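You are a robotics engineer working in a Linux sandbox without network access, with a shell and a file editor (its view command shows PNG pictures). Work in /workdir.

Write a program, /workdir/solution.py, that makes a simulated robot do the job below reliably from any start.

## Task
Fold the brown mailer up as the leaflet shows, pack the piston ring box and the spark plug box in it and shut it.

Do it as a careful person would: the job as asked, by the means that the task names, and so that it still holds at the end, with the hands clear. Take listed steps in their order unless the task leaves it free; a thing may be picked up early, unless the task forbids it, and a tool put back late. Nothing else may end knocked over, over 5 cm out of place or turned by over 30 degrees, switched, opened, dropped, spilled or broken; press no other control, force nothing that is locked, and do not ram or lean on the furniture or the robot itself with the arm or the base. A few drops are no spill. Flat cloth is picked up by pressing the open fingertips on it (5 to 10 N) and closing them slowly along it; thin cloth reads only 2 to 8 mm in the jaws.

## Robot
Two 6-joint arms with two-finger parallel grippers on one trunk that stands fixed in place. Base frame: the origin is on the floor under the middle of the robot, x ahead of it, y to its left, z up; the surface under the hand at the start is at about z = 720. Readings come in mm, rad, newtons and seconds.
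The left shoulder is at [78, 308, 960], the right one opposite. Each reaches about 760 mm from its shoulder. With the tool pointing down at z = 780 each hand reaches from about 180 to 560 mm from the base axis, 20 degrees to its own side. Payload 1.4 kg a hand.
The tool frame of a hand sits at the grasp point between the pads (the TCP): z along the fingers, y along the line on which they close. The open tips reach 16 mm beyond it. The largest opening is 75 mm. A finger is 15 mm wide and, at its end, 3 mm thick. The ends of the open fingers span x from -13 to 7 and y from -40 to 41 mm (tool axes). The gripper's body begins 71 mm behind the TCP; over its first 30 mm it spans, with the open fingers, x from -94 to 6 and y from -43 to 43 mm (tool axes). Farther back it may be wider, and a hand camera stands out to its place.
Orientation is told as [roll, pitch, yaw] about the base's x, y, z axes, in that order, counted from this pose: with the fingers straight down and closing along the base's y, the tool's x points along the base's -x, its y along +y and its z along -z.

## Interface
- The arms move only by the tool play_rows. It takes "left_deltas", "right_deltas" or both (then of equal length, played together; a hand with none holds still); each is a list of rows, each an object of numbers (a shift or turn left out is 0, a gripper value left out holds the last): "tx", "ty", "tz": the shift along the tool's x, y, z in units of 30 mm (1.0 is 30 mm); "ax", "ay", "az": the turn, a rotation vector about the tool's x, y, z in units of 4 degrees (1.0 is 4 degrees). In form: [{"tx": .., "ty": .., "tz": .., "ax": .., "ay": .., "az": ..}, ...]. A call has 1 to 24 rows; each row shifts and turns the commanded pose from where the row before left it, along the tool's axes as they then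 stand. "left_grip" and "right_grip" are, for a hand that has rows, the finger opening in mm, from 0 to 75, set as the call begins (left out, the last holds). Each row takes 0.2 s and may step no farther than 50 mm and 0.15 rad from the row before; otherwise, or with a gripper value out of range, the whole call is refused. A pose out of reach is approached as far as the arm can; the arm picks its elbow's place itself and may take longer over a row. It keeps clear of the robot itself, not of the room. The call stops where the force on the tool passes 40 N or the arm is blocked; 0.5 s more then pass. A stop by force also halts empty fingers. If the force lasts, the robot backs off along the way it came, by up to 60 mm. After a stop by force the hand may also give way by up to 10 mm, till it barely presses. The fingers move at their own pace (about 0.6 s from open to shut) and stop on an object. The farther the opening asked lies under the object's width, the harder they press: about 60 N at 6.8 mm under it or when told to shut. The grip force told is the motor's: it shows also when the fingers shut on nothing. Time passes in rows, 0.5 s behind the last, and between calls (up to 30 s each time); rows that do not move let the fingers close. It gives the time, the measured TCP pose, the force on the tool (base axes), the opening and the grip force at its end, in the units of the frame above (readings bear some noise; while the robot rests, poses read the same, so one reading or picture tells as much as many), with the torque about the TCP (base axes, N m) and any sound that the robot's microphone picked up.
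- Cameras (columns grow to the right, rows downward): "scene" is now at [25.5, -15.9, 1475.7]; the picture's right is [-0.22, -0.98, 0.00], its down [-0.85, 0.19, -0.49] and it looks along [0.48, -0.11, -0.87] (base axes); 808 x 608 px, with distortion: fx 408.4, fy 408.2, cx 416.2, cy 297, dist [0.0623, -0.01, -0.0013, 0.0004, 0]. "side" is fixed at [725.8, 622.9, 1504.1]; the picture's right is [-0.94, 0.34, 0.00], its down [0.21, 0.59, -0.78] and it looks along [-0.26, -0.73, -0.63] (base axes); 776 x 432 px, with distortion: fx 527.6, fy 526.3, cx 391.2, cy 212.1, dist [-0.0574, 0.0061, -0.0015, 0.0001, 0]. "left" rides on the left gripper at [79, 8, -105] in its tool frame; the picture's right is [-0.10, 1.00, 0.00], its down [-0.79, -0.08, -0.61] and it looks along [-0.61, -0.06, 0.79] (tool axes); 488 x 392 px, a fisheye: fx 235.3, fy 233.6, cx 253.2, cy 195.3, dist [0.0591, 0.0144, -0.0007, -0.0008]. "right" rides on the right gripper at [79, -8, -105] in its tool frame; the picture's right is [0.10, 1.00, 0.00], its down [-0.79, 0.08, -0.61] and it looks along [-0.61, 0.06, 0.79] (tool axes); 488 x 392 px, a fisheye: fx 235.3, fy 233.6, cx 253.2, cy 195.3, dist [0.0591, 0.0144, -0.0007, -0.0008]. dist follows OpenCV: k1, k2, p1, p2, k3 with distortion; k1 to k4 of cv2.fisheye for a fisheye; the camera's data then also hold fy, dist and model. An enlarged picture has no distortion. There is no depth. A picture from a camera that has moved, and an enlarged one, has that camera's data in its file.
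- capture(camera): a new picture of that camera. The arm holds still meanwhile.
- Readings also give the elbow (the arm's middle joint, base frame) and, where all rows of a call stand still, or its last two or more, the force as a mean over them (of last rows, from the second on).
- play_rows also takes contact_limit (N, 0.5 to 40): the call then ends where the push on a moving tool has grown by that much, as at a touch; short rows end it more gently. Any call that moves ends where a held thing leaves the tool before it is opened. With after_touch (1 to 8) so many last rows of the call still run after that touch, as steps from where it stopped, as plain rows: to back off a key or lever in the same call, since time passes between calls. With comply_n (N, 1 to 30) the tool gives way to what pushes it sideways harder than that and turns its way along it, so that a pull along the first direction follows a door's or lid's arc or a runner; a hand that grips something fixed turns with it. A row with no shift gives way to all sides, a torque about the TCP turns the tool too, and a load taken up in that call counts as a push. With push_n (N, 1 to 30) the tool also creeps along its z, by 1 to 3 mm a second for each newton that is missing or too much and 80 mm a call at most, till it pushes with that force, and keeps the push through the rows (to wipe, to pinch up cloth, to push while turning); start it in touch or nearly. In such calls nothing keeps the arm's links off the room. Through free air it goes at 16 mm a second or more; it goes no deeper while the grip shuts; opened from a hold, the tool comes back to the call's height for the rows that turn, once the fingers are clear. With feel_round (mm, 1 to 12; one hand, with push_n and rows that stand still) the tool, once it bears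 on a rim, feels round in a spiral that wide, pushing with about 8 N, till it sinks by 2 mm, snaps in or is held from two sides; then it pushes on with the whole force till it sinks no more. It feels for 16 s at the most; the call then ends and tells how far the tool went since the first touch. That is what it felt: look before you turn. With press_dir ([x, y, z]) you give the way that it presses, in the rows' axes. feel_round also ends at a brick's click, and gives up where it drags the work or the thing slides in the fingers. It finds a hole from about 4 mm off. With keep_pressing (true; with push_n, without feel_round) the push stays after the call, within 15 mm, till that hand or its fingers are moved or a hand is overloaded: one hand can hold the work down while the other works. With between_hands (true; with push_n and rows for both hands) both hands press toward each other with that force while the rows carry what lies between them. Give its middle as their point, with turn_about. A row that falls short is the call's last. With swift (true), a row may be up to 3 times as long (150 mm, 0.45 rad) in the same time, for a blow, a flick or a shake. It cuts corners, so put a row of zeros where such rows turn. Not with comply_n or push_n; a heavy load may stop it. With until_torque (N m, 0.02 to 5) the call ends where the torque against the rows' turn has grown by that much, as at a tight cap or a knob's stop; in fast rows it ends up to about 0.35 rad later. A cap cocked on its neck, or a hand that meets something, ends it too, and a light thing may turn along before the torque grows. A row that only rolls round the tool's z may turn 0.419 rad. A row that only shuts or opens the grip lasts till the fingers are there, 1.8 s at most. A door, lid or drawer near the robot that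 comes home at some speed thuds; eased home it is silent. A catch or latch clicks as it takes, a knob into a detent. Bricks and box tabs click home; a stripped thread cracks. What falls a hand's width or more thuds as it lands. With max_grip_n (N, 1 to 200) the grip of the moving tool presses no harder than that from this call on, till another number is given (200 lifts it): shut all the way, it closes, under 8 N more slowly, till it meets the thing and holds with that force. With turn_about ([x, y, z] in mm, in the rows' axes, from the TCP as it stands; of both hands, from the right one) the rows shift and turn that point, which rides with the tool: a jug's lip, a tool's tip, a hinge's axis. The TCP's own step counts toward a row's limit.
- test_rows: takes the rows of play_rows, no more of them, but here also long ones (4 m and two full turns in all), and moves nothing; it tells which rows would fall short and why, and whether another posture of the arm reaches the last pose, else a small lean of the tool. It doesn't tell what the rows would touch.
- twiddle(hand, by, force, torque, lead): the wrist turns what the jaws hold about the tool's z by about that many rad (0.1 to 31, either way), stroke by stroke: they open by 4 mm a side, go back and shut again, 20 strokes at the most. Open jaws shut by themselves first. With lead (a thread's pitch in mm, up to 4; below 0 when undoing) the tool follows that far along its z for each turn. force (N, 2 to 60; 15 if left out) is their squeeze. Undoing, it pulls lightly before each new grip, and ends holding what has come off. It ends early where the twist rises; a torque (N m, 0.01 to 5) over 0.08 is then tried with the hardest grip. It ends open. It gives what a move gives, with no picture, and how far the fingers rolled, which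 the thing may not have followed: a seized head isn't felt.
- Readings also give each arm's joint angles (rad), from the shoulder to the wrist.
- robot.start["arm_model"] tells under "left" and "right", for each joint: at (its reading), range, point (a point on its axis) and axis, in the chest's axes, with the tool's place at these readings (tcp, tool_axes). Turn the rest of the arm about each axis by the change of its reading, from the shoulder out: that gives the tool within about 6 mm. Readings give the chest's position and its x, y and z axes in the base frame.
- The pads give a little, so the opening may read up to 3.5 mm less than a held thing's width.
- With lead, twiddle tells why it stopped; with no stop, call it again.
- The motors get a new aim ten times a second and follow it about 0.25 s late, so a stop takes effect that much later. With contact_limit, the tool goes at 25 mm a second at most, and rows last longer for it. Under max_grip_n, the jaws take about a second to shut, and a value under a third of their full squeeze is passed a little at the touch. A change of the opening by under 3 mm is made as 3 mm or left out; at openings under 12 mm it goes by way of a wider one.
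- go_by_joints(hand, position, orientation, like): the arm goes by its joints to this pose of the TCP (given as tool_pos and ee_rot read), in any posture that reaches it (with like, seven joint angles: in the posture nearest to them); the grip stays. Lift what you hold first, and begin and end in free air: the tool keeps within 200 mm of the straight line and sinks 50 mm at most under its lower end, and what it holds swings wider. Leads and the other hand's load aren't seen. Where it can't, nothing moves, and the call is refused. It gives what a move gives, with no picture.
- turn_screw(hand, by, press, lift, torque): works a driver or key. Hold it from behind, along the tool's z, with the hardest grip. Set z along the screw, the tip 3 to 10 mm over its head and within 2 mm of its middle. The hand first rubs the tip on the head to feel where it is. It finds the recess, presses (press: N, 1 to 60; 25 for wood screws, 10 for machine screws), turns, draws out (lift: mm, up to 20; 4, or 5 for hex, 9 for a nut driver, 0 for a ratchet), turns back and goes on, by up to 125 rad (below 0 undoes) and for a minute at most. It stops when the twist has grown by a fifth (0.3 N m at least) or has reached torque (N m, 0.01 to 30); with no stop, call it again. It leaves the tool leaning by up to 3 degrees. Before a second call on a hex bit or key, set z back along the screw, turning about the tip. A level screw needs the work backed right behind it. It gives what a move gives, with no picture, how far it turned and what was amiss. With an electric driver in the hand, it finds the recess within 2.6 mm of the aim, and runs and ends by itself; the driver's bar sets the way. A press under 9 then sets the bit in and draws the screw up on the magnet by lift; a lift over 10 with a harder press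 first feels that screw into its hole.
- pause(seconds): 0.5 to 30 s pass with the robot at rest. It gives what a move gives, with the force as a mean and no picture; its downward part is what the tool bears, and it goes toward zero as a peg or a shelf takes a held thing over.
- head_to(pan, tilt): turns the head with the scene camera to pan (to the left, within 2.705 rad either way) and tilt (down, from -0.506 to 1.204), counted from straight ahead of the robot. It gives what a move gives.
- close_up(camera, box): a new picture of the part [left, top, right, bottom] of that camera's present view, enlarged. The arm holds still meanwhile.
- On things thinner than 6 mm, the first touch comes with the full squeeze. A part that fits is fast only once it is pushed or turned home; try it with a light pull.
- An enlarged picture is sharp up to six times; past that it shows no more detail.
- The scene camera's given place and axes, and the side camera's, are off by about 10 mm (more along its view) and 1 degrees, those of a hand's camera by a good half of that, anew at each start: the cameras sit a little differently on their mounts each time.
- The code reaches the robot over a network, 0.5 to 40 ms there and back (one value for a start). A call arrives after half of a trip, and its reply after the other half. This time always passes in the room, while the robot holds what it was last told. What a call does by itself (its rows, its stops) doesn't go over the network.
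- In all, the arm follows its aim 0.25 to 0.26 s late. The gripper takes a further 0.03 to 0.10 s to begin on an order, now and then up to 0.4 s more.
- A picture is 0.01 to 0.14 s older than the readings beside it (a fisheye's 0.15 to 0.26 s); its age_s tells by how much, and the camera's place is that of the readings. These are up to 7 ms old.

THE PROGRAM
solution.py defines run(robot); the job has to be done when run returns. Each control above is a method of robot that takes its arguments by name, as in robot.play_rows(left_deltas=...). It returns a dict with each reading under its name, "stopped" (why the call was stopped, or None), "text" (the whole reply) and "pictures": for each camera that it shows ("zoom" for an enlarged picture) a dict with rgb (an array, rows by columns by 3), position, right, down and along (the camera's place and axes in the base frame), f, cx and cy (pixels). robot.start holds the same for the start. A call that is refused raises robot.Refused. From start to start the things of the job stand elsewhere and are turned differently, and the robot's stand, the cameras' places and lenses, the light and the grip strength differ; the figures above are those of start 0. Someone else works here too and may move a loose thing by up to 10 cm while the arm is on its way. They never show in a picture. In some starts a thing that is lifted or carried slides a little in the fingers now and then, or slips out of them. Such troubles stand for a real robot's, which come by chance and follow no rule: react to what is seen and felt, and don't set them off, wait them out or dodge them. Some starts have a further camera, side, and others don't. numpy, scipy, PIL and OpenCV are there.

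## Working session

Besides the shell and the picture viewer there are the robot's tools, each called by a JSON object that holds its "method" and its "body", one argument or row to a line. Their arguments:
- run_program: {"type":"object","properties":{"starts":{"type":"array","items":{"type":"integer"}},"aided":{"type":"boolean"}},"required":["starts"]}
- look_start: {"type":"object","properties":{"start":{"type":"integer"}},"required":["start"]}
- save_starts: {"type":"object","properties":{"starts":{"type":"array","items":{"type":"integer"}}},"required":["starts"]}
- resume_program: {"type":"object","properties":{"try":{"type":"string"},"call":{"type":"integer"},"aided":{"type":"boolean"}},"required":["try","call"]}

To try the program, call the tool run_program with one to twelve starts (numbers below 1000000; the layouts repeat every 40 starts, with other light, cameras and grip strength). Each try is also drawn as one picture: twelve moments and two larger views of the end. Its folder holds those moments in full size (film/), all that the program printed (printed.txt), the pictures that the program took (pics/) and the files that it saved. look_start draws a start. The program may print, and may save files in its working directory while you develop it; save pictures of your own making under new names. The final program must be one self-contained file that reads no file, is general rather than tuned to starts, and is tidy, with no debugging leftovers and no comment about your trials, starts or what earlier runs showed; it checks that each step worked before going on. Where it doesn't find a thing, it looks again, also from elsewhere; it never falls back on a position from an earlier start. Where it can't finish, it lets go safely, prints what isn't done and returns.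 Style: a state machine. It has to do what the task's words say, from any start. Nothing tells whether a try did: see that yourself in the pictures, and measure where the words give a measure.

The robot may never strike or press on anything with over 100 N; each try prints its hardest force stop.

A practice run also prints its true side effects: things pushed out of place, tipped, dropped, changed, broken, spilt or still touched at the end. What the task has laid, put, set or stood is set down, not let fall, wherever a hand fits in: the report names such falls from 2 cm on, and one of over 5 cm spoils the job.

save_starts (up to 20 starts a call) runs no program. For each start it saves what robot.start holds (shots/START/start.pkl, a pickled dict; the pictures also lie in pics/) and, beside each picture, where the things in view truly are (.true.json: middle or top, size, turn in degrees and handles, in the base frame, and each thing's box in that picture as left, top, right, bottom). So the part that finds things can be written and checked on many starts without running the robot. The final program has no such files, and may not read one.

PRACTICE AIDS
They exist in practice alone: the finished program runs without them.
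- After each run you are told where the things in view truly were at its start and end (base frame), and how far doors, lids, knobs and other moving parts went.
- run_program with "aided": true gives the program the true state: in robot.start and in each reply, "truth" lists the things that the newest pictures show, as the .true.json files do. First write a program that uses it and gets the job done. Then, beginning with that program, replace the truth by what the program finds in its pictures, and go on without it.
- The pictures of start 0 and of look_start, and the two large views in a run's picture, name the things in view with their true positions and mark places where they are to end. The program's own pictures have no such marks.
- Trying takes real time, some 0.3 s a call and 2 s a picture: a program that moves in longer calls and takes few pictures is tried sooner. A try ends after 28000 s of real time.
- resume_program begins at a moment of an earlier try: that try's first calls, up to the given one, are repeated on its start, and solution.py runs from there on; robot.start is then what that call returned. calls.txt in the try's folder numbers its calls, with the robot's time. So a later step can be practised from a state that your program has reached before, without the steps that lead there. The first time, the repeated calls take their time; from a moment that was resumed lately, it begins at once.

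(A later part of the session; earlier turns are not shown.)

View /workdir/view/a.png

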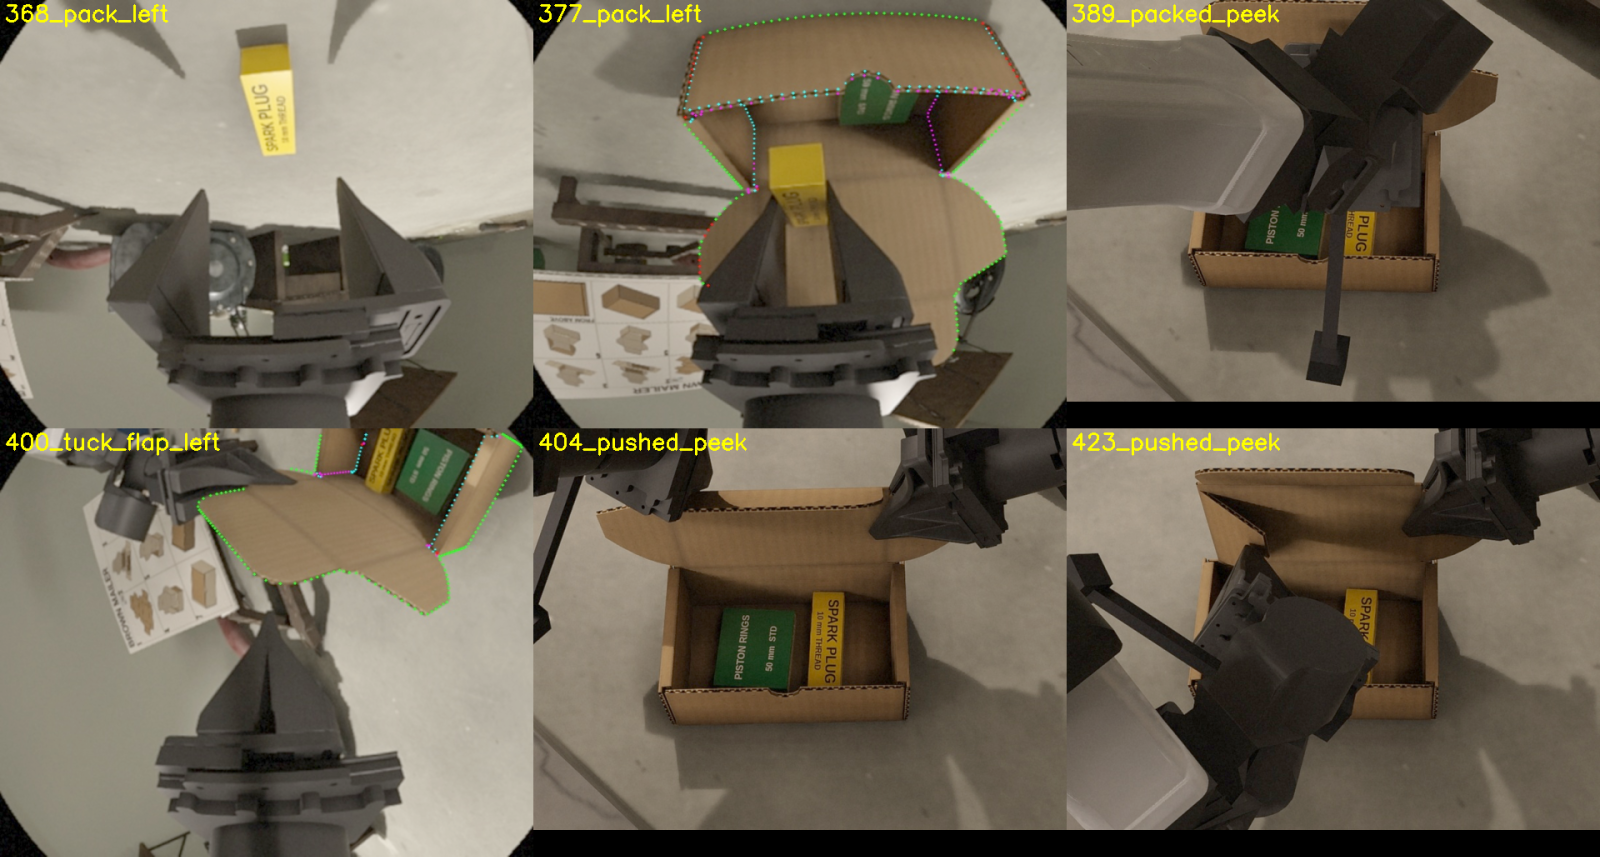

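```bash
cd /workdir; wc -l src/*.py dev/*.py
```

```text
   298 src/p1_arm.py
   174 src/p2_mailer.py
   456 src/p3_sight.py
   291 src/p4_motion.py
   623 src/p5_job.py
     5 dev/addstate.py
    53 dev/base.py
    10 dev/build.py
    39 dev/cal.py
    19 dev/cal2.py
    31 dev/cal3.py
    55 dev/chk.py
    45 dev/dry.py
     5 dev/dry2.py
     5 dev/ed.py
    22 dev/exp.py
    17 dev/fing.py
    22 dev/geo.py
    16 dev/kin.py
   122 dev/lab.py
    10 dev/ld.py
   105 dev/model.py
    11 dev/mont.py
    55 dev/mount.py
    46 dev/opt.py
    13 dev/rect.py
    13 dev/see.py
    23 dev/selfcol.py
    37 dev/selffit.py
    33 dev/seq.py
  1842 dev/sol.py
    18 dev/stiff.py
    13 dev/tops.py
    16 dev/vis.py
   111 dev/wrap.py
  4654 total
```

```bash
cd /workdir; cat src/p1_arm.py src/p2_mailer.py
```

```text
"""Folds the brown mailer, packs the two small boxes in it and shuts it.

Lengths are in mm and forces in N. The mailer's own frame has its origin under the middle of its
floor, X to its right, Y toward its lid and Z up; hinge angles are in degrees, 0 when flat.
"""
import time
from dataclasses import dataclass, field, replace
from itertools import product

import cv2
import numpy as np
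from scipy.spatial.transform import Rotation

# ------------------------------------------------------------------ geometry

X, Y, Z = np.eye(3)
BENCH = 720.0


def vec(*values):
    return np.array(values, float)


def unit(vector):
    return vector / (np.linalg.norm(vector, axis=-1, keepdims=True) + 1e-12)


def turn(vector):
    """The rotation matrix of a rotation vector."""
    return cv2.Rodrigues(np.asarray(vector, float))[0]


def turn_vector(axes):
    return Rotation.from_matrix(axes).as_rotvec()


def about(axis, degrees):
    return turn(axis * np.radians(degrees))


def heading(degrees):
    return vec(np.cos(np.radians(degrees)), np.sin(np.radians(degrees)), 0)


def bearing(vector):
    return np.degrees(np.arctan2(vector[1], vector[0]))


def wrapped(degrees, period=360):
    return (degrees + period / 2) % period - period / 2


def steps(first, last, step):
    return np.linspace(first, last, int(np.ceil(abs(last - first) / step)) + 1)


def lean(toward, tilt, camera):
    """Tool axes: fingers down, the camera on the bearing `camera`, then the tips tilted to `toward`."""
    return about(heading(toward - 90), tilt) @ about(Z, camera) @ np.diag([1.0, -1, -1])


# ------------------------------------------------------------------ arms

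SIDES = {"left": 1, "right": -1}
LOW = vec(-2.583, -1.536, 0.26, -1.536, 0.035, -2.059)
HIGH = vec(3.019, 2.059, 3.054, 1.536, 3.107, 2.059)
UPPER_ARM, FOREARM, FOREARM_KINK = 264.0, np.hypot(245, 60), np.arctan2(60, 245)
FLANGE_TO_TCP = vec(166.3, 0, -44)
FLANGE_TO_TOOL = np.array([[0, 0, 1.0], [0, 1, 0], [-1, 0, 0]])
POINTING_DOWN = np.diag([-1.0, 1, -1])
GAINS = vec(80, 80, 80, 10, 10, 10)                          # N m / rad
FLEX = np.radians([0.11, 0.06, 0.11, 0.4, 0.5, 0.5])         # rad / N m, behind the encoders
SAG = np.radians([0, 0.11, 0.33, 0.55, 0.5, 0.5])            # the same under the arm's own weight
BACKLASH = np.radians([0.2, 0.22, 0.23, 0.22, 0.12, 0.6])
PLAY = BACKLASH + np.radians([0.2, 0.6, 0.35, 0.35, 0.3, 0.25])   # backlash and friction together
TIP = vec(0, 0, 15.5)


def arm_base(name):
    return vec(60, 300 * SIDES[name], 960)


def links(name, q):
    """The TCP, the tool's axes, and a point and the axis of each joint."""
    mirror = -SIDES[name]
    base = arm_base(name)
    swivel = turn(Z * mirror * q[0])
    shoulder = base + swivel @ vec(20, 0, 0)
    elbow = shoulder + swivel @ turn(Y * q[1]) @ vec(0, 0, UPPER_ARM)
    fore = swivel @ turn(Y * (q[1] + q[2] - np.pi / 2))
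    knuckle = elbow + fore @ vec(245, 0, 60)
    pitched = fore @ turn(Y * q[3])
    wrist = knuckle + pitched @ vec(74, 0, 0)
    yawed = pitched @ turn(Z * -mirror * (q[4] - np.pi / 2))
    flange = yawed @ turn(X * mirror * q[5])
    across = swivel[:, 1]
    return (wrist + flange @ FLANGE_TO_TCP, flange @ FLANGE_TO_TOOL,
            np.array([base, shoulder, elbow, knuckle, wrist, wrist]),
            np.array([Z * mirror, across, across, across, -mirror * pitched[:, 2], mirror * yawed[:, 0]]))


def solve(name, tcp, axes):
    """The joint angles for a tool pose, and how far inside the arm's limits they are (rad)."""
    mirror = -SIDES[name]
    flange = axes @ FLANGE_TO_TOOL.T
    wrist = tcp - flange @ FLANGE_TO_TCP - arm_base(name)
    azimuth = np.arctan2(wrist[1], wrist[0])
    swivel = turn(Z * azimuth)
    along = swivel.T @ flange[:, 0]
    sideways, pitch = np.arcsin(np.clip(along[1], -1, 1)), np.arctan2(-along[2], along[0])
    pitched = swivel @ turn(Y * pitch)
    knuckle = swivel.T @ (wrist - 74 * pitched[:, 0]) - vec(20, 0, 0)
    span = np.hypot(knuckle[0], knuckle[2])
    bend = np.arccos(np.clip((span ** 2 - UPPER_ARM ** 2 - FOREARM ** 2) / (2 * UPPER_ARM * FOREARM), -1, 1))
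    shoulder = (np.arctan2(knuckle[0], knuckle[2])
                - np.arctan2(FOREARM * np.sin(bend), UPPER_ARM + FOREARM * np.cos(bend)))
    elbow = bend + FOREARM_KINK
    roll = (pitched @ turn(Z * sideways)).T @ flange
    q = vec(mirror * azimuth, shoulder, elbow, pitch - (shoulder + elbow - np.pi / 2),
            np.pi / 2 - mirror * sideways, mirror * np.arctan2(roll[2, 1], roll[1, 1]))
    return q, min((q - LOW).min(), (HIGH - q).min(), (UPPER_ARM + FOREARM - 4 - span) / 150)


def tool_pose(reply, name):
    axes = Rotation.from_euler("xyz", reply[name + "_ee_rot"]).as_matrix() @ POINTING_DOWN
    return np.array(reply[name + "_tool_pos"], float), axes


@dataclass
class Spot:
    """Where the point `tip` of a tool is to be, how the tool is turned, and the force it exerts there."""
    point: np.ndarray
    axes: np.ndarray
    force: np.ndarray = field(default_factory=lambda: np.zeros(3))
    tip: np.ndarray = field(default_factory=lambda: TIP)

    @property
    def tcp(self):
        return self.point - self.axes @ self.tip

    def shifted(self, by):
        return replace(self, point=self.point + by, force=np.zeros(3))


class OutOfReach(Exception):
    pass


class Arm:
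    """Turns true poses of the fingers into commands for soft joints with friction and wrong zeros."""

    def __init__(self, name, reply):
        self.name = name
        self.offset = np.zeros(6)
        self.read(reply)
        self.start_over()

    def read(self, reply):
        self.reading = tool_pose(reply, self.name)
        self.motors = solve(self.name, *self.reading)[0]
        self.gap = reply[self.name + "_finger_gap"]

    def start_over(self):
        """Goes on from where the arm stands, as after a stop."""
        self.sent = self.reading
        self.lead, self.slack, self.load = np.zeros((3, 6))
        self.wanted = self.joints()
        self.goal = self.spot()

    def bending(self, q, load):
        """What the true joint angles have beyond the motors' readings."""
        tcp, axes, points, directions = links(self.name, q)
        middles = np.vstack([(points[1:4] + points[2:5]) / 2, points[4], tcp + axes @ vec(-38, 0, -110)])
        weights = 9.81e-3 * vec(1.3, 1.0, 0.45, 0.4, 0.75)
        levers = np.cross(directions[:, None], middles[None] - points[:, None])[..., 2]
        gravity = -(np.triu(levers, -1) * weights).sum(1)
        return self.offset + SAG * gravity - FLEX * load - self.slack

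    def joints(self):
        return self.motors + self.bending(self.motors, self.load)

    def spot(self, tip=TIP):
        tcp, axes = links(self.name, self.joints())[:2]
        return Spot(tcp + axes @ tip, axes, tip=tip)

    def joints_for(self, spot):
        return solve(self.name, spot.tcp, spot.axes)[0]

    def margin(self, spot):
        """How far inside their limits the motors are at a spot."""
        q, margin = solve(self.name, spot.tcp, spot.axes)
        q = q - self.offset
        return min(margin, (q - LOW).min(), (HIGH - q).min())

    def command(self):
        q = self.wanted - self.bending(self.wanted, self.load) + self.lead - self.slack + self.load / GAINS
        return links(self.name, np.clip(q, LOW + 0.02, HIGH - 0.02))[:2]

    def step_to(self, spot):
        q, margin = solve(self.name, spot.tcp, spot.axes)
        if margin < -0.1 or spot.point[2] < BENCH - 3:
            raise OutOfReach(f"the {self.name} hand cannot reach {spot.point.round()}")
        points, directions = links(self.name, q)[2:]
        self.lead = np.clip(self.lead + 8 * (q - self.wanted), -PLAY, PLAY)
        self.slack = self.lead * BACKLASH / PLAY
        self.load = np.cross(directions, (spot.point - points) / 1000) @ spot.force
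        self.wanted, self.goal = q, spot
        return self.command()

    def follow(self, spots, pace):
        """Commands for straight lines through the spots, `pace` mm a row."""
        commands = []
        for spot in spots:
            old = self.goal
            start = old.tcp + old.axes @ spot.tip
            twist = turn_vector(old.axes.T @ spot.axes)
            rows = int(np.ceil(max(1, np.linalg.norm(spot.point - start) / pace, np.linalg.norm(twist) / 0.12,
                                   np.linalg.norm(spot.force - old.force) / (1 + pace / 5))))
            for share in np.arange(1, rows + 1) / rows:
                commands.append(self.step_to(Spot(
                    start + (spot.point - start) * share, old.axes @ turn(twist * share),
                    old.force + (spot.force - old.force) * share, spot.tip)))
        return commands

    def swing(self, path):
        """Commands for a path of joint angles through free air."""
        poses = [links(self.name, q)[:2] for q in path]
        return [self.step_to(Spot(tcp + axes @ TIP, axes)) for tcp, axes in poses]

    def miss(self):
        return self.goal.point - self.spot(self.goal.tip).point

    def nudge(self):
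        """A command that makes up for what the joints still lack of the last spot."""
        lack = self.wanted - self.joints()
        way = np.sign(lack)
        lead = way * np.maximum(0.8 * PLAY, way * (self.lead + lack - self.slack) + BACKLASH)
        self.lead = np.where(abs(lack) > np.radians(0.12), np.clip(lead, -4 * PLAY, 4 * PLAY), self.lead)
        return [self.command()]

    def rows(self, commands):
        """The rows of play_rows for the commands; one that is too long is cut up."""
        rows = []
        for tcp, axes in commands:
            (start, old), twist = self.sent, turn_vector(self.sent[1].T @ axes)
            pieces = int(max(np.linalg.norm(tcp - start) / 48, np.linalg.norm(twist) / 0.145)) + 1
            for piece in range(pieces):
                shift = (old @ turn(twist * piece / pieces)).T @ (tcp - start) / pieces
                values = [*shift / 30, *np.degrees(twist / pieces) / 4]
                rows.append(dict(zip(("tx", "ty", "tz", "ax", "ay", "az"), map(float, values))))
            self.sent = tcp, axes
        return rows


def arm_balls(name, q, gap):
    """Balls (x, y, z, radius) that fill the hand and the forearm, the fingers' first."""
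    tcp, axes, points, directions = links(name, q)
    hand = [(x, side * (gap / 2 + max(0, (10 - z) * 0.16)), z, radius) for side in (1, -1) for x, z, radius in
            ((0, 10, 5), (-3, -2, 8), (-14, -14, 9), (-2, -18, 8), (-8, -36, 14), (-32, -36, 14),
             (-8, -58, 16), (-40, -58, 16), (-76, -60, 16))]
    hand += [(x, y, -82, 19) for x in (-10, -44, -78) for y in (-28, 0, 28)]
    hand += [(-44, 0, z, 31) for z in (-110, -135, -160, -185)]
    hand += [(x, SIDES[name] * x / 10, -120, 8) for x in (5, 25, 45, 62)] + [(80, 8 * SIDES[name], -118, 18)]
    hand = np.array(hand, float)
    hand[:, :3] = hand[:, :3] @ axes.T + tcp
    forearm = [(*(points[3] + (points[2] - points[3]) * share + 15 * Z), 42) for share in np.linspace(0.15, 1, 7)]
    motor = directions[4] * SIDES[name]
    wrist = [(*(points[4] + 72 * motor), 31), (*(points[4] + 68 * motor + 0.28 * (points[3] - points[4])), 31),
             (*(points[4] + 10 * motor), 32), (*(0.8 * points[3] + 0.2 * points[4] + 7 * motor), 46)]
    return np.vstack([hand, wrist, forearm])


def finger_ridges():
    """Points along the four edges of the shut fingers."""
    heights = np.arange(15.5, -54, -1.5)
    back = np.interp(-heights, [-15.5, 30, 53], [-6, -45, -92])
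    half = np.interp(-heights, [-15.5, 12, 53], [2.3, 7, 24])
    return np.vstack([np.c_[x, side * half, heights] for x in (back, np.full_like(back, 6)) for side in (1, -1)])


FINGER_RIDGES = finger_ridges()


def standing(point, axes):
    """A hand whose fingertips stand on a level surface at a point."""
    return Spot(point, axes, tip=TIP - np.clip(8 * axes[2], -1, 1) * (6, 2.3, 0))


def gap_to_trunk(balls):
    outside = np.maximum(abs(balls[:, :3] - vec(20, 0, 840)) - vec(108, 400, 22), 0)
    return (np.linalg.norm(outside, axis=1) - balls[:, 3]).min() - 40


def gap_between(balls, others):
    distances = np.linalg.norm(balls[:, None, :3] - others[None, :, :3], axis=2)
    return (distances - balls[:, None, 3] - others[None, :, 3]).min()


# ------------------------------------------------------------------ the mailer

CARD = 2.8
HALF_WIDTH, HALF_DEPTH, HEIGHT = 85.7, 50.5, 58.8
EAR_HINGE, EAR_LENGTH = 82.4, 46.0
LID_LENGTH, LID_HALF_WIDTH, WING_LENGTH, TUCK_LENGTH = 97.7, 74.4, 49.8, 53.6
OUTER_WALL, WALL_TOP, INNER_WALL = 59.0, 6.9, 56.2
LEFT, RIGHT = -1, 1


@dataclass
class Panel:
    """A piece of the flat blank with the hinge that joins it to its parent."""
    parent: str
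    pivot: np.ndarray
    axis: np.ndarray
    outline: np.ndarray


def sided(side, name):
    return ("right " if side == RIGHT else "left ") + name


def make_panels():
    def symmetric(half):
        return np.array(half + [(-x, y) for x, y in half[::-1]])

    ear = np.array([(82.4, 53.8), (124.5, 53.8), (128.4, 57.7), (128.4, 91.3), (104, 106.2), (82.4, 107.4)])
    wing = np.array([(74.4, 112.1), (85, 114.2), (95, 119.3), (105, 128), (115, 140), (124.2, 153.8),
                     (124.2, 183.6), (74.4, 201)])
    outer = np.array([(85.7, -50.5), (90, -52), (144.7, -52), (144.7, 52), (90, 52), (85.7, 50.5)])
    top = np.array([(144.7, -47.8), (151.6, -47.8), (151.6, 47.8), (144.7, 47.8)])
    inner = np.array([(151.6, -47.8), (207.8, -44.8), (207.8, 44.8), (151.6, 47.8)])
    panels = {
        "floor": Panel(None, 0 * X, X, symmetric([(85.7, -50.5), (85.7, 50.5)])),
        "front wall": Panel("floor", -50.5 * Y, -X, symmetric(
            [(3.3, -99), (8.5, -102.8), (11, -109.4), (82.4, -109.4), (82.4, -50.5)])),
        "back wall": Panel("floor", 50.5 * Y, X, symmetric([(82.4, 50.5), (82.4, 109.3)])),
        "lid": Panel("back wall", 109.3 * Y, X, symmetric([(74.4, 109.3), (74.4, 207)])),
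        "tuck flap": Panel("lid", 207 * Y, X, symmetric(
            [(69.9, 207), (69.9, 238.6), (68.1, 247.1), (63.4, 254.1), (56.3, 258.9), (48, 260.6)]))}
    for side in (LEFT, RIGHT):
        for name, parent, hinge, outline in (
                ("front ear", "front wall", 82.4, ear * (1, -1)), ("back ear", "back wall", 82.4, ear),
                ("outer wall", "floor", 85.7, outer), ("wall top", sided(side, "outer wall"), 144.7, top),
                ("inner wall", sided(side, "wall top"), 151.6, inner), ("lid wing", "lid", 74.4, wing)):
            panels[sided(side, name)] = Panel(parent, side * hinge * X, -side * Y, outline * (side, 1))
    return panels


PANELS = make_panels()
NAMES = list(PANELS)
FLOOR_CORNERS = np.c_[PANELS["floor"].outline, np.zeros(4)]


RASTER_ORIGIN = vec(215, 115)
SLOTS = [np.array([(80.7, -11), (76.3, -11), (76.3, 11), (80.7, 11)]) * (side, 1) for side in (LEFT, RIGHT)]


def blank_raster():
    """The flat blank at half a millimetre a cell: which panel lies there."""
    raster = np.full((770, 860), -1, np.int16)
    for index, outline in [*enumerate(panel.outline for panel in PANELS.values()), *((-1, slot) for slot in SLOTS)]:
        cv2.fillPoly(raster, [((outline + RASTER_ORIGIN) * 16).astype(np.int32)], index, shift=3)
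    return raster


BLANK = blank_raster()


def panel_at(points):
    columns, rows = np.moveaxis((points[..., :2] + RASTER_ORIGIN) * 2 + 0.5, -1, 0)
    return BLANK[np.clip(rows, 0, BLANK.shape[0] - 1).astype(int), np.clip(columns, 0, BLANK.shape[1] - 1).astype(int)]


def inside(outline, points):
    a, b = outline, np.roll(outline, -1, 0)
    x, y = points[:, :1], points[:, 1:2]
    crossing = a[:, 0] + (y - a[:, 1]) * (b[:, 0] - a[:, 0]) / (b[:, 1] - a[:, 1] + 1e-12)
    return (((a[:, 1] > y) != (b[:, 1] > y)) & (x < crossing)).sum(1) % 2 == 1


def distance_to(outline, points):
    """Distance in the plane from points to a polygon, 0 inside it."""
    edges = np.roll(outline, -1, 0) - outline
    offsets = points[:, None, :2] - outline
    shares = np.clip((offsets * edges).sum(2) / (edges ** 2).sum(1), 0, 1)
    return np.linalg.norm(offsets - shares[..., None] * edges, axis=2).min(1) * ~inside(outline, points)


def panel_frames(angles):
    """For each panel the rotation and shift from the flat blank's mid-plane to the mailer's frame."""
    frames = {"floor": (np.eye(3), Z * CARD / 2)}
    for name, panel in PANELS.items():
        if panel.parent:
            fold = about(panel.axis, angles.get(name, 0))
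            axes, shift = frames[panel.parent]
            frames[name] = axes @ fold, axes @ (panel.pivot - fold @ panel.pivot) + shift
    return frames


def on_panel(name, angles, x, y, z=0):
    """Where a point of the flat blank gets to, and its panel's axes."""
    axes, shift = panel_frames(angles)[name]
    return axes @ vec(x, y, z) + shift, axes


def against(angles, point, axes, force=0.0, off=0.0, face=1):
    """Shut fingers that push on the card's outer face (-1: inner), their tip at a point of the blank and never lower."""
    place, panel = on_panel(NAMES[panel_at(vec(*point))], angles, *point)
    in_plane = [index for index, (other, _) in enumerate(panel_frames(angles).values()) if other[:, 2] @ panel[:, 2] > 0.95]
    panel = panel * (1, 1, face)
    normal = panel[:, 2]
    back = unit(-normal + Z * max(0, normal[2]))
    ridges, way = (FINGER_RIDGES - TIP) @ axes.T @ panel + CARD / 2 * Z, back @ panel
    depths = -ridges[:, 2] / way[2]
    on_card = np.isin(panel_at((ridges + depths[:, None] * way)[:, :2] + point), in_plane)
    push = normal - 0.5 * min(0, axes[:, 2] @ normal) * axes[:, 2]
    return Spot(place + (depths[on_card].max(initial=CARD / 2) + off) * back, axes, force * push / (push @ normal))


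@dataclass
class Mailer:
    centre: np.ndarray
    yaw: float
    angles: dict = field(default_factory=lambda: dict.fromkeys(NAMES[1:], 0.0))

    @property
    def axes(self):
        return about(Z, self.yaw)

    def to_base(self, points):
        return points @ self.axes.T + self.centre

    def from_base(self, points):
        return (points - self.centre) @ self.axes

    def placed(self, spot):
        axes = self.axes
        return Spot(self.to_base(spot.point), axes @ spot.axes, axes @ spot.force, spot.tip)

    def gaps_to(self, balls):
        """For each panel how far it is from the nearest of the balls."""
        points, gaps = self.from_base(balls[:, :3]), {}
        for name, (axes, shift) in panel_frames(self.angles).items():
            flat = (points - shift) @ axes
            gaps[name] = (np.hypot(distance_to(PANELS[name].outline, flat), flat[:, 2]) - balls[:, 3]).min() - CARD / 2
        return gaps


@dataclass
class Parcel:
    """One of the two boxes to be packed; its yaw is the bearing of its length."""
    name: str
    size: np.ndarray
    green: bool
    berth: float            # where along X it is to lie in the mailer
    centre: np.ndarray = None
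    yaw: float = 0.0
    held: bool = False
    packed: bool = False

    def balls(self):
        spans = (self.size - self.size[2]) / 2
        grid = np.array(list(product(*(steps(-span, span, 14) for span in spans))))
        return np.c_[grid @ about(Z, self.yaw).T + self.centre, np.full(len(grid), 0.75 * self.size[2])]

    def gap_to(self, balls):
        if self.centre is None:
            return np.inf
        outside = np.maximum(abs((balls[:, :3] - self.centre) @ about(Z, self.yaw)) - self.size / 2, 0)
        return (np.linalg.norm(outside, axis=1) - balls[:, 3]).min()
```

```bash
cd /workdir; cat src/p4_motion.py
```

```text
# ------------------------------------------------------------------ moving

BACK_OF_BENCH = (410, 65), (560, 500)      # distance from the front edge and height of the ramp and the leaflet


class Setback(Exception):
    """A step did not go as planned; it can be tried again."""


def rest_spot(name):
    return Spot(vec(290, 420 * SIDES[name], 905), POINTING_DOWN)


def joint_path(corners):
    """Rows of joint angles through the corners, eased at both ends."""
    corners = np.array(corners)
    lengths = abs(np.diff(corners, axis=0) / vec(0.08, 0.08, 0.08, 0.11, 0.11, 0.12)).max(1)
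    marks = np.r_[0, np.cumsum(lengths)]
    strides = np.r_[0.5, np.ones(max(0, int(np.ceil(marks[-1] - 1.6)))), 0.6, 0.35, 0.15]
    stations = np.cumsum(strides) / strides.sum() * marks[-1]
    return list(np.transpose([np.interp(stations, marks, joint) for joint in corners.T]))


class Body:
    """Both arms, moved one at a time and kept clear of each other and of the work."""

    def __init__(self, robot):
        self.robot = robot
        self.arms = {side: Arm(name, robot.start) for side, name in ((LEFT, "left"), (RIGHT, "right"))}
        self.mailer = None
        self.parcels = []
        self.clicks = 0

    def call(self, control, **arguments):
        reply = getattr(self.robot, control)(**arguments)
        self.clicks += "click" in reply["text"]
        if "left_tool_pos" in reply:
            for arm in self.arms.values():
                arm.read(reply)
        return reply

    def other(self, arm):
        return self.arms[RIGHT if arm is self.arms[LEFT] else LEFT]

    def play_together(self, commands, **options):
        rows = {arm.name + "_deltas": arm.rows(poses) for arm, poses in commands.items()}
        length = max(map(len, rows.values()))
        rows = {key: some + [{"tx": 0.0}] * (length - len(some)) for key, some in rows.items()}
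        for first in range(0, length, 24):
            reply = self.call("play_rows", **{key: some[first:first + 24] for key, some in rows.items()}, **options)
            options = {}
            if reply["stopped"] or "out of reach" in reply["text"]:
                for arm in commands:
                    arm.start_over()
                raise Setback(reply["stopped"] or "a row fell short")
        return reply

    def play(self, arm, commands, grip=None, squeeze=200):
        options = {} if grip is None else {arm.name + "_grip": float(grip), "max_grip_n": float(squeeze)}
        return self.play_together({arm: commands}, **options)

    def move(self, arm, spots, pace=12, **options):
        return self.play(arm, arm.follow(spots, pace), **options)

    def work(self, arm, spots, pace=12, **options):
        """Moves through spots that are given in the mailer's frame."""
        return self.move(arm, [self.mailer.placed(spot) for spot in spots], pace, **options)

    def set_grip(self, arm, opening, squeeze=200):
        return self.play(arm, [arm.sent] * (6 if squeeze < 200 else 2), grip=opening, squeeze=squeeze)

    def touch_down(self, arm, spot, force):
        """Sets the fingertips gently on a spot (base frame) and presses down."""
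        self.move(arm, [spot.shifted(7 * Z)])
        self.settle(arm, 2.5)
        self.play(arm, arm.follow([replace(spot, force=-3 * Z)], 2.5) + arm.follow([replace(spot, force=-force * Z)], 12))

    def settle(self, arm, within=1.2):
        for _ in range(3):
            if np.linalg.norm(arm.miss()) < within:
                break
            before = arm.motors
            self.play(arm, arm.nudge())
            arm.slack = np.clip(arm.slack + arm.motors - before, -BACKLASH, BACKLASH)

    def go_by_joints(self, arm, spot):
        """The one move to an absolute pose; after it the commanded pose is known."""
        (tcp, axes), = arm.follow([spot], np.inf)[-1:]
        turned = Rotation.from_matrix(axes @ POINTING_DOWN).as_euler("xyz")
        self.call("go_by_joints", hand=arm.name, position=tcp.tolist(), orientation=turned.tolist(),
                  like=np.insert(arm.wanted, 2, 0).tolist())
        arm.sent = tcp, axes

    def gap_to_back(self, balls):
        """How far the balls are from what stands along the back of the bench."""
        normal, offset = self.edge
        depth, height = balls[:, :3] @ normal - offset, balls[:, 2] - BENCH
        return min((np.hypot(np.maximum(back - depth, 0), np.maximum(height - top, 0)) - balls[:, 3]).min()
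                   for back, top in BACK_OF_BENCH)

    def clearance(self, arm, q, gap):
        balls, other = arm_balls(arm.name, q, gap), self.other(arm)
        gaps = [(balls[:, 2] - balls[:, 3]).min() - BENCH, self.gap_to_back(balls), gap_to_trunk(balls) - 5,
                gap_between(balls, arm_balls(other.name, other.wanted, other.gap)) - 10]
        gaps += [parcel.gap_to(balls) for parcel in self.parcels if not parcel.held]
        if self.mailer:
            gaps += self.mailer.gaps_to(balls).values()
        return min(gaps)

    def route(self, arm, end, gap):
        """The first of a few ways through the air that keeps clear of everything, else the clearest."""
        def raised(q, by):
            tcp, axes = links(arm.name, q)[:2]
            higher, margin = solve(arm.name, tcp + by * Z, axes)
            return higher if margin > 0.05 or by == 0 else None

        start = arm.wanted
        rest = arm.joints_for(rest_spot(arm.name))
        heights = sorted(product((0, 40, 90, 150), repeat=2), key=sum)
        ways = [[start, raised(start, up), *by, raised(end, down), end] for by in ([], [rest]) for up, down in heights]
        ends = [(links(arm.name, q)[0], self.clearance(arm, q, gap)) for q in (start, end)]
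        best, best_slack = None, -np.inf
        for corners in ways:
            if any(corner is None for corner in corners):
                continue
            path, slack = joint_path(corners), np.inf
            for q in path[:-1]:
                tcp = links(arm.name, q)[0]
                needed = min(22, *(room + 0.1 * np.linalg.norm(tcp - place) - 3 for place, room in ends))
                slack = min(slack, self.clearance(arm, q, gap) - needed)
                if slack < min(best_slack, 0):
                    break
            if slack > best_slack:
                best, best_slack = path, slack
            if slack >= 0:
                break
        return best

    def travel(self, arm, spot, grip=None):
        if arm.margin(spot) < -0.05:
            raise OutOfReach(f"the {arm.name} hand cannot reach {spot.point.round()}")
        path = self.route(arm, arm.joints_for(spot), max(arm.gap, grip or 0))
        self.play(arm, arm.swing(path[:-1]) + [arm.step_to(spot)], grip=grip)

    def rest(self, arm):
        self.travel(arm, rest_spot(arm.name))



# ------------------------------------------------------------------ looking

HEAD_PAN, HEAD_TILT = -0.05, 1.05
SHOULDER_PLATE = np.array([(105, y, 850, 68) for y in range(-400, 401, 30)], float)
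OWN_HAND_BALLS = 31
GOOD_SHARE, GOOD_PARCEL = 0.62, 0.7


class Watcher(Body):
    """The body with its three cameras, and what they tell of the work and of the arms' own errors."""

    def __init__(self, robot):
        super().__init__(robot)
        pictures = robot.start["pictures"]
        self.belief = Belief()
        self.casts = {name: colour_cast(pictures[name]) for name in ("scene", *SIDES)}
        self.mounts = {arm.name: fit_mount(Camera.of(pictures[arm.name]).seen_from(*arm.reading)) for arm in self.arms.values()}
        self.head = None

    def adopt(self):
        self.mailer = mailer_of(self.belief.state)
        for arm in self.arms.values():
            arm.offset = arm_error(self.belief.state, arm.name)

    def expect(self, angles, spread=12):
        for hinge, angle in angles.items():
            self.belief.expect(hinge_index(hinge), angle, spread)
        self.adopt()

    def hiding(self, looking=None):
        """Balls for what the robot hides from a camera."""
        balls = [] if looking else [SHOULDER_PLATE]
        for arm in self.arms.values():
            filled = arm_balls(arm.name, arm.joints(), arm.gap)
            balls.append(filled[:OWN_HAND_BALLS] + (0, 0, 0, 3) if arm is looking else filled + (0, 0, 0, 8))
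        return np.vstack(balls)

    def head_view(self, point, radius):
        """An enlarged picture of what lies within a radius of a point."""
        size = vec(*self.head.picture["rgb"].shape[1::-1])
        half = np.minimum(self.head.picture["f"] * radius / np.linalg.norm(point - self.head.position) * size / size[1], size / 2)
        middle = np.clip(self.head.project(point), half, size - half)
        box = np.r_[middle - half, middle + half].round().astype(int).tolist()
        picture = self.call("close_up", camera="scene", box=box)["pictures"]["zoom"]
        return View(Camera.of(picture), self.casts["scene"], self.hiding())

    def hand_view(self, arm):
        time.sleep(0.4)
        picture = self.call("capture", camera=arm.name)["pictures"][arm.name]
        if self.mounts[arm.name][1] < 0.7 and arm.gap > 74:
            anew = fit_mount(Camera.of(picture).seen_from(*arm.reading))
            self.mounts[arm.name] = max(self.mounts[arm.name], anew, key=lambda mount: mount[1])
        self.belief.expect(SLACK[arm.name], 0, SLACK_SPREAD)
        self.belief.loosen(ZEROS[arm.name], 0.03)
        return View(replace(self.mounts[arm.name][0], picture=picture), self.casts[arm.name], self.hiding(arm), arm)

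    def explain(self, view, needed=GOOD_SHARE):
        state, information, share = self.belief.fit(view)
        if share >= needed:
            self.belief.accept(state, information)
            self.adopt()
        return share >= needed

    def search_mailer(self):
        """Finds the mailer wherever it is on the bench."""
        view = self.head_view(vec(440, -60, BENCH), 420)
        for place in self.belief.search(view):
            self.belief.expect(PLACE, place, (10, 10, 4))
            if self.explain(view, 0.5):
                return view
        raise Setback("the mailer is not to be seen")

    def look(self):
        """Sees from the head how the mailer lies after it was touched."""
        view = self.head_view(self.mailer.to_base(vec(0, 50, 50)), 205)
        for place, hinges in (((2.5, 2.5, 1.2), 3.2), ((12, 12, 6), 10)):
            self.belief.loosen(PLACE, place)
            self.belief.loosen(HINGES, hinges)
            if self.explain(view):
                return
        self.search_mailer()

    def sight(self, arm, load=np.zeros((0, 4))):
        """Sees from a hand where its fingers truly are; a mailer that is not where it was is a setback."""
        self.belief.loosen(PLACE, (0.5, 0.5, 0.15))
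        self.belief.loosen(HINGES, 0.7)
        view = self.hand_view(arm)
        view.balls = np.vstack([view.balls, load])
        if not self.explain(view, 0.5):
            before = self.mailer
            self.look()
            if np.linalg.norm(self.mailer.to_base(FLOOR_CORNERS) - before.to_base(FLOOR_CORNERS), axis=1).max() > 10:
                raise Setback("the mailer has moved")
            self.explain(view, 0.35)
        return view

    def look_at_parcel(self, parcel):
        """Finds a box from the head: where it was, else anywhere on the bench; says whether it is there."""
        for anywhere in (False, True):
            if anywhere:
                view = self.head_view(vec(520, 40, BENCH), 380)
                found, score = search_parcel(view, view.camera(self.belief.state), parcel)
                if score < 0.3:
                    return False
                parcel.centre = found.centre
            if parcel.centre is not None:
                view = self.head_view(parcel.centre, 130)
                found, score = fit_parcel(view, view.camera(self.belief.state), parcel, 24)
                if score > GOOD_PARCEL:
                    parcel.centre, parcel.yaw = found.centre, found.yaw
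                    return True
        return False

    def look_at_parcels(self):
        for parcel in self.parcels:
            if not parcel.packed and not self.look_at_parcel(parcel):
                raise Setback(f"the {parcel.name} is not to be seen")

    def survey(self):
        """Takes the hands out of the view, then finds the mailer, the boxes and the bench's edge."""
        for arm in self.arms.values():
            self.go_by_joints(arm, rest_spot(arm.name))
        self.call("head_to", pan=HEAD_PAN, tilt=HEAD_TILT)
        self.head = Camera.of(self.call("capture", camera="scene")["pictures"]["scene"])
        self.belief.state[PLACE] = 400, -100, -90
        view = self.search_mailer()
        self.look()
        self.look_at_parcels()
        on_bench = np.array([thing.centre for thing in (self.mailer, *self.parcels)])
        self.edge = find_bench_edge(view, view.camera(self.belief.state), on_bench)[1:]

    def calibrate(self, arm):
        """A look at the flat blank from two sides tells the arm's errors."""
        side = SIDES[arm.name]
        x, y, _ = self.mailer.to_base(40 * Y)
        point = vec(np.clip(x, 360, 430), side * np.clip(side * y + 70, -40, 250), BENCH + 110)
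        away = bearing(point - arm_base(arm.name))
        for swing, tilt in ((0, 5), (50 * side, 30)):
            self.travel(arm, Spot(point, lean(away - swing, tilt, away + 180 + swing)), grip=75)
            self.sight(arm)
        self.rest(arm)
```

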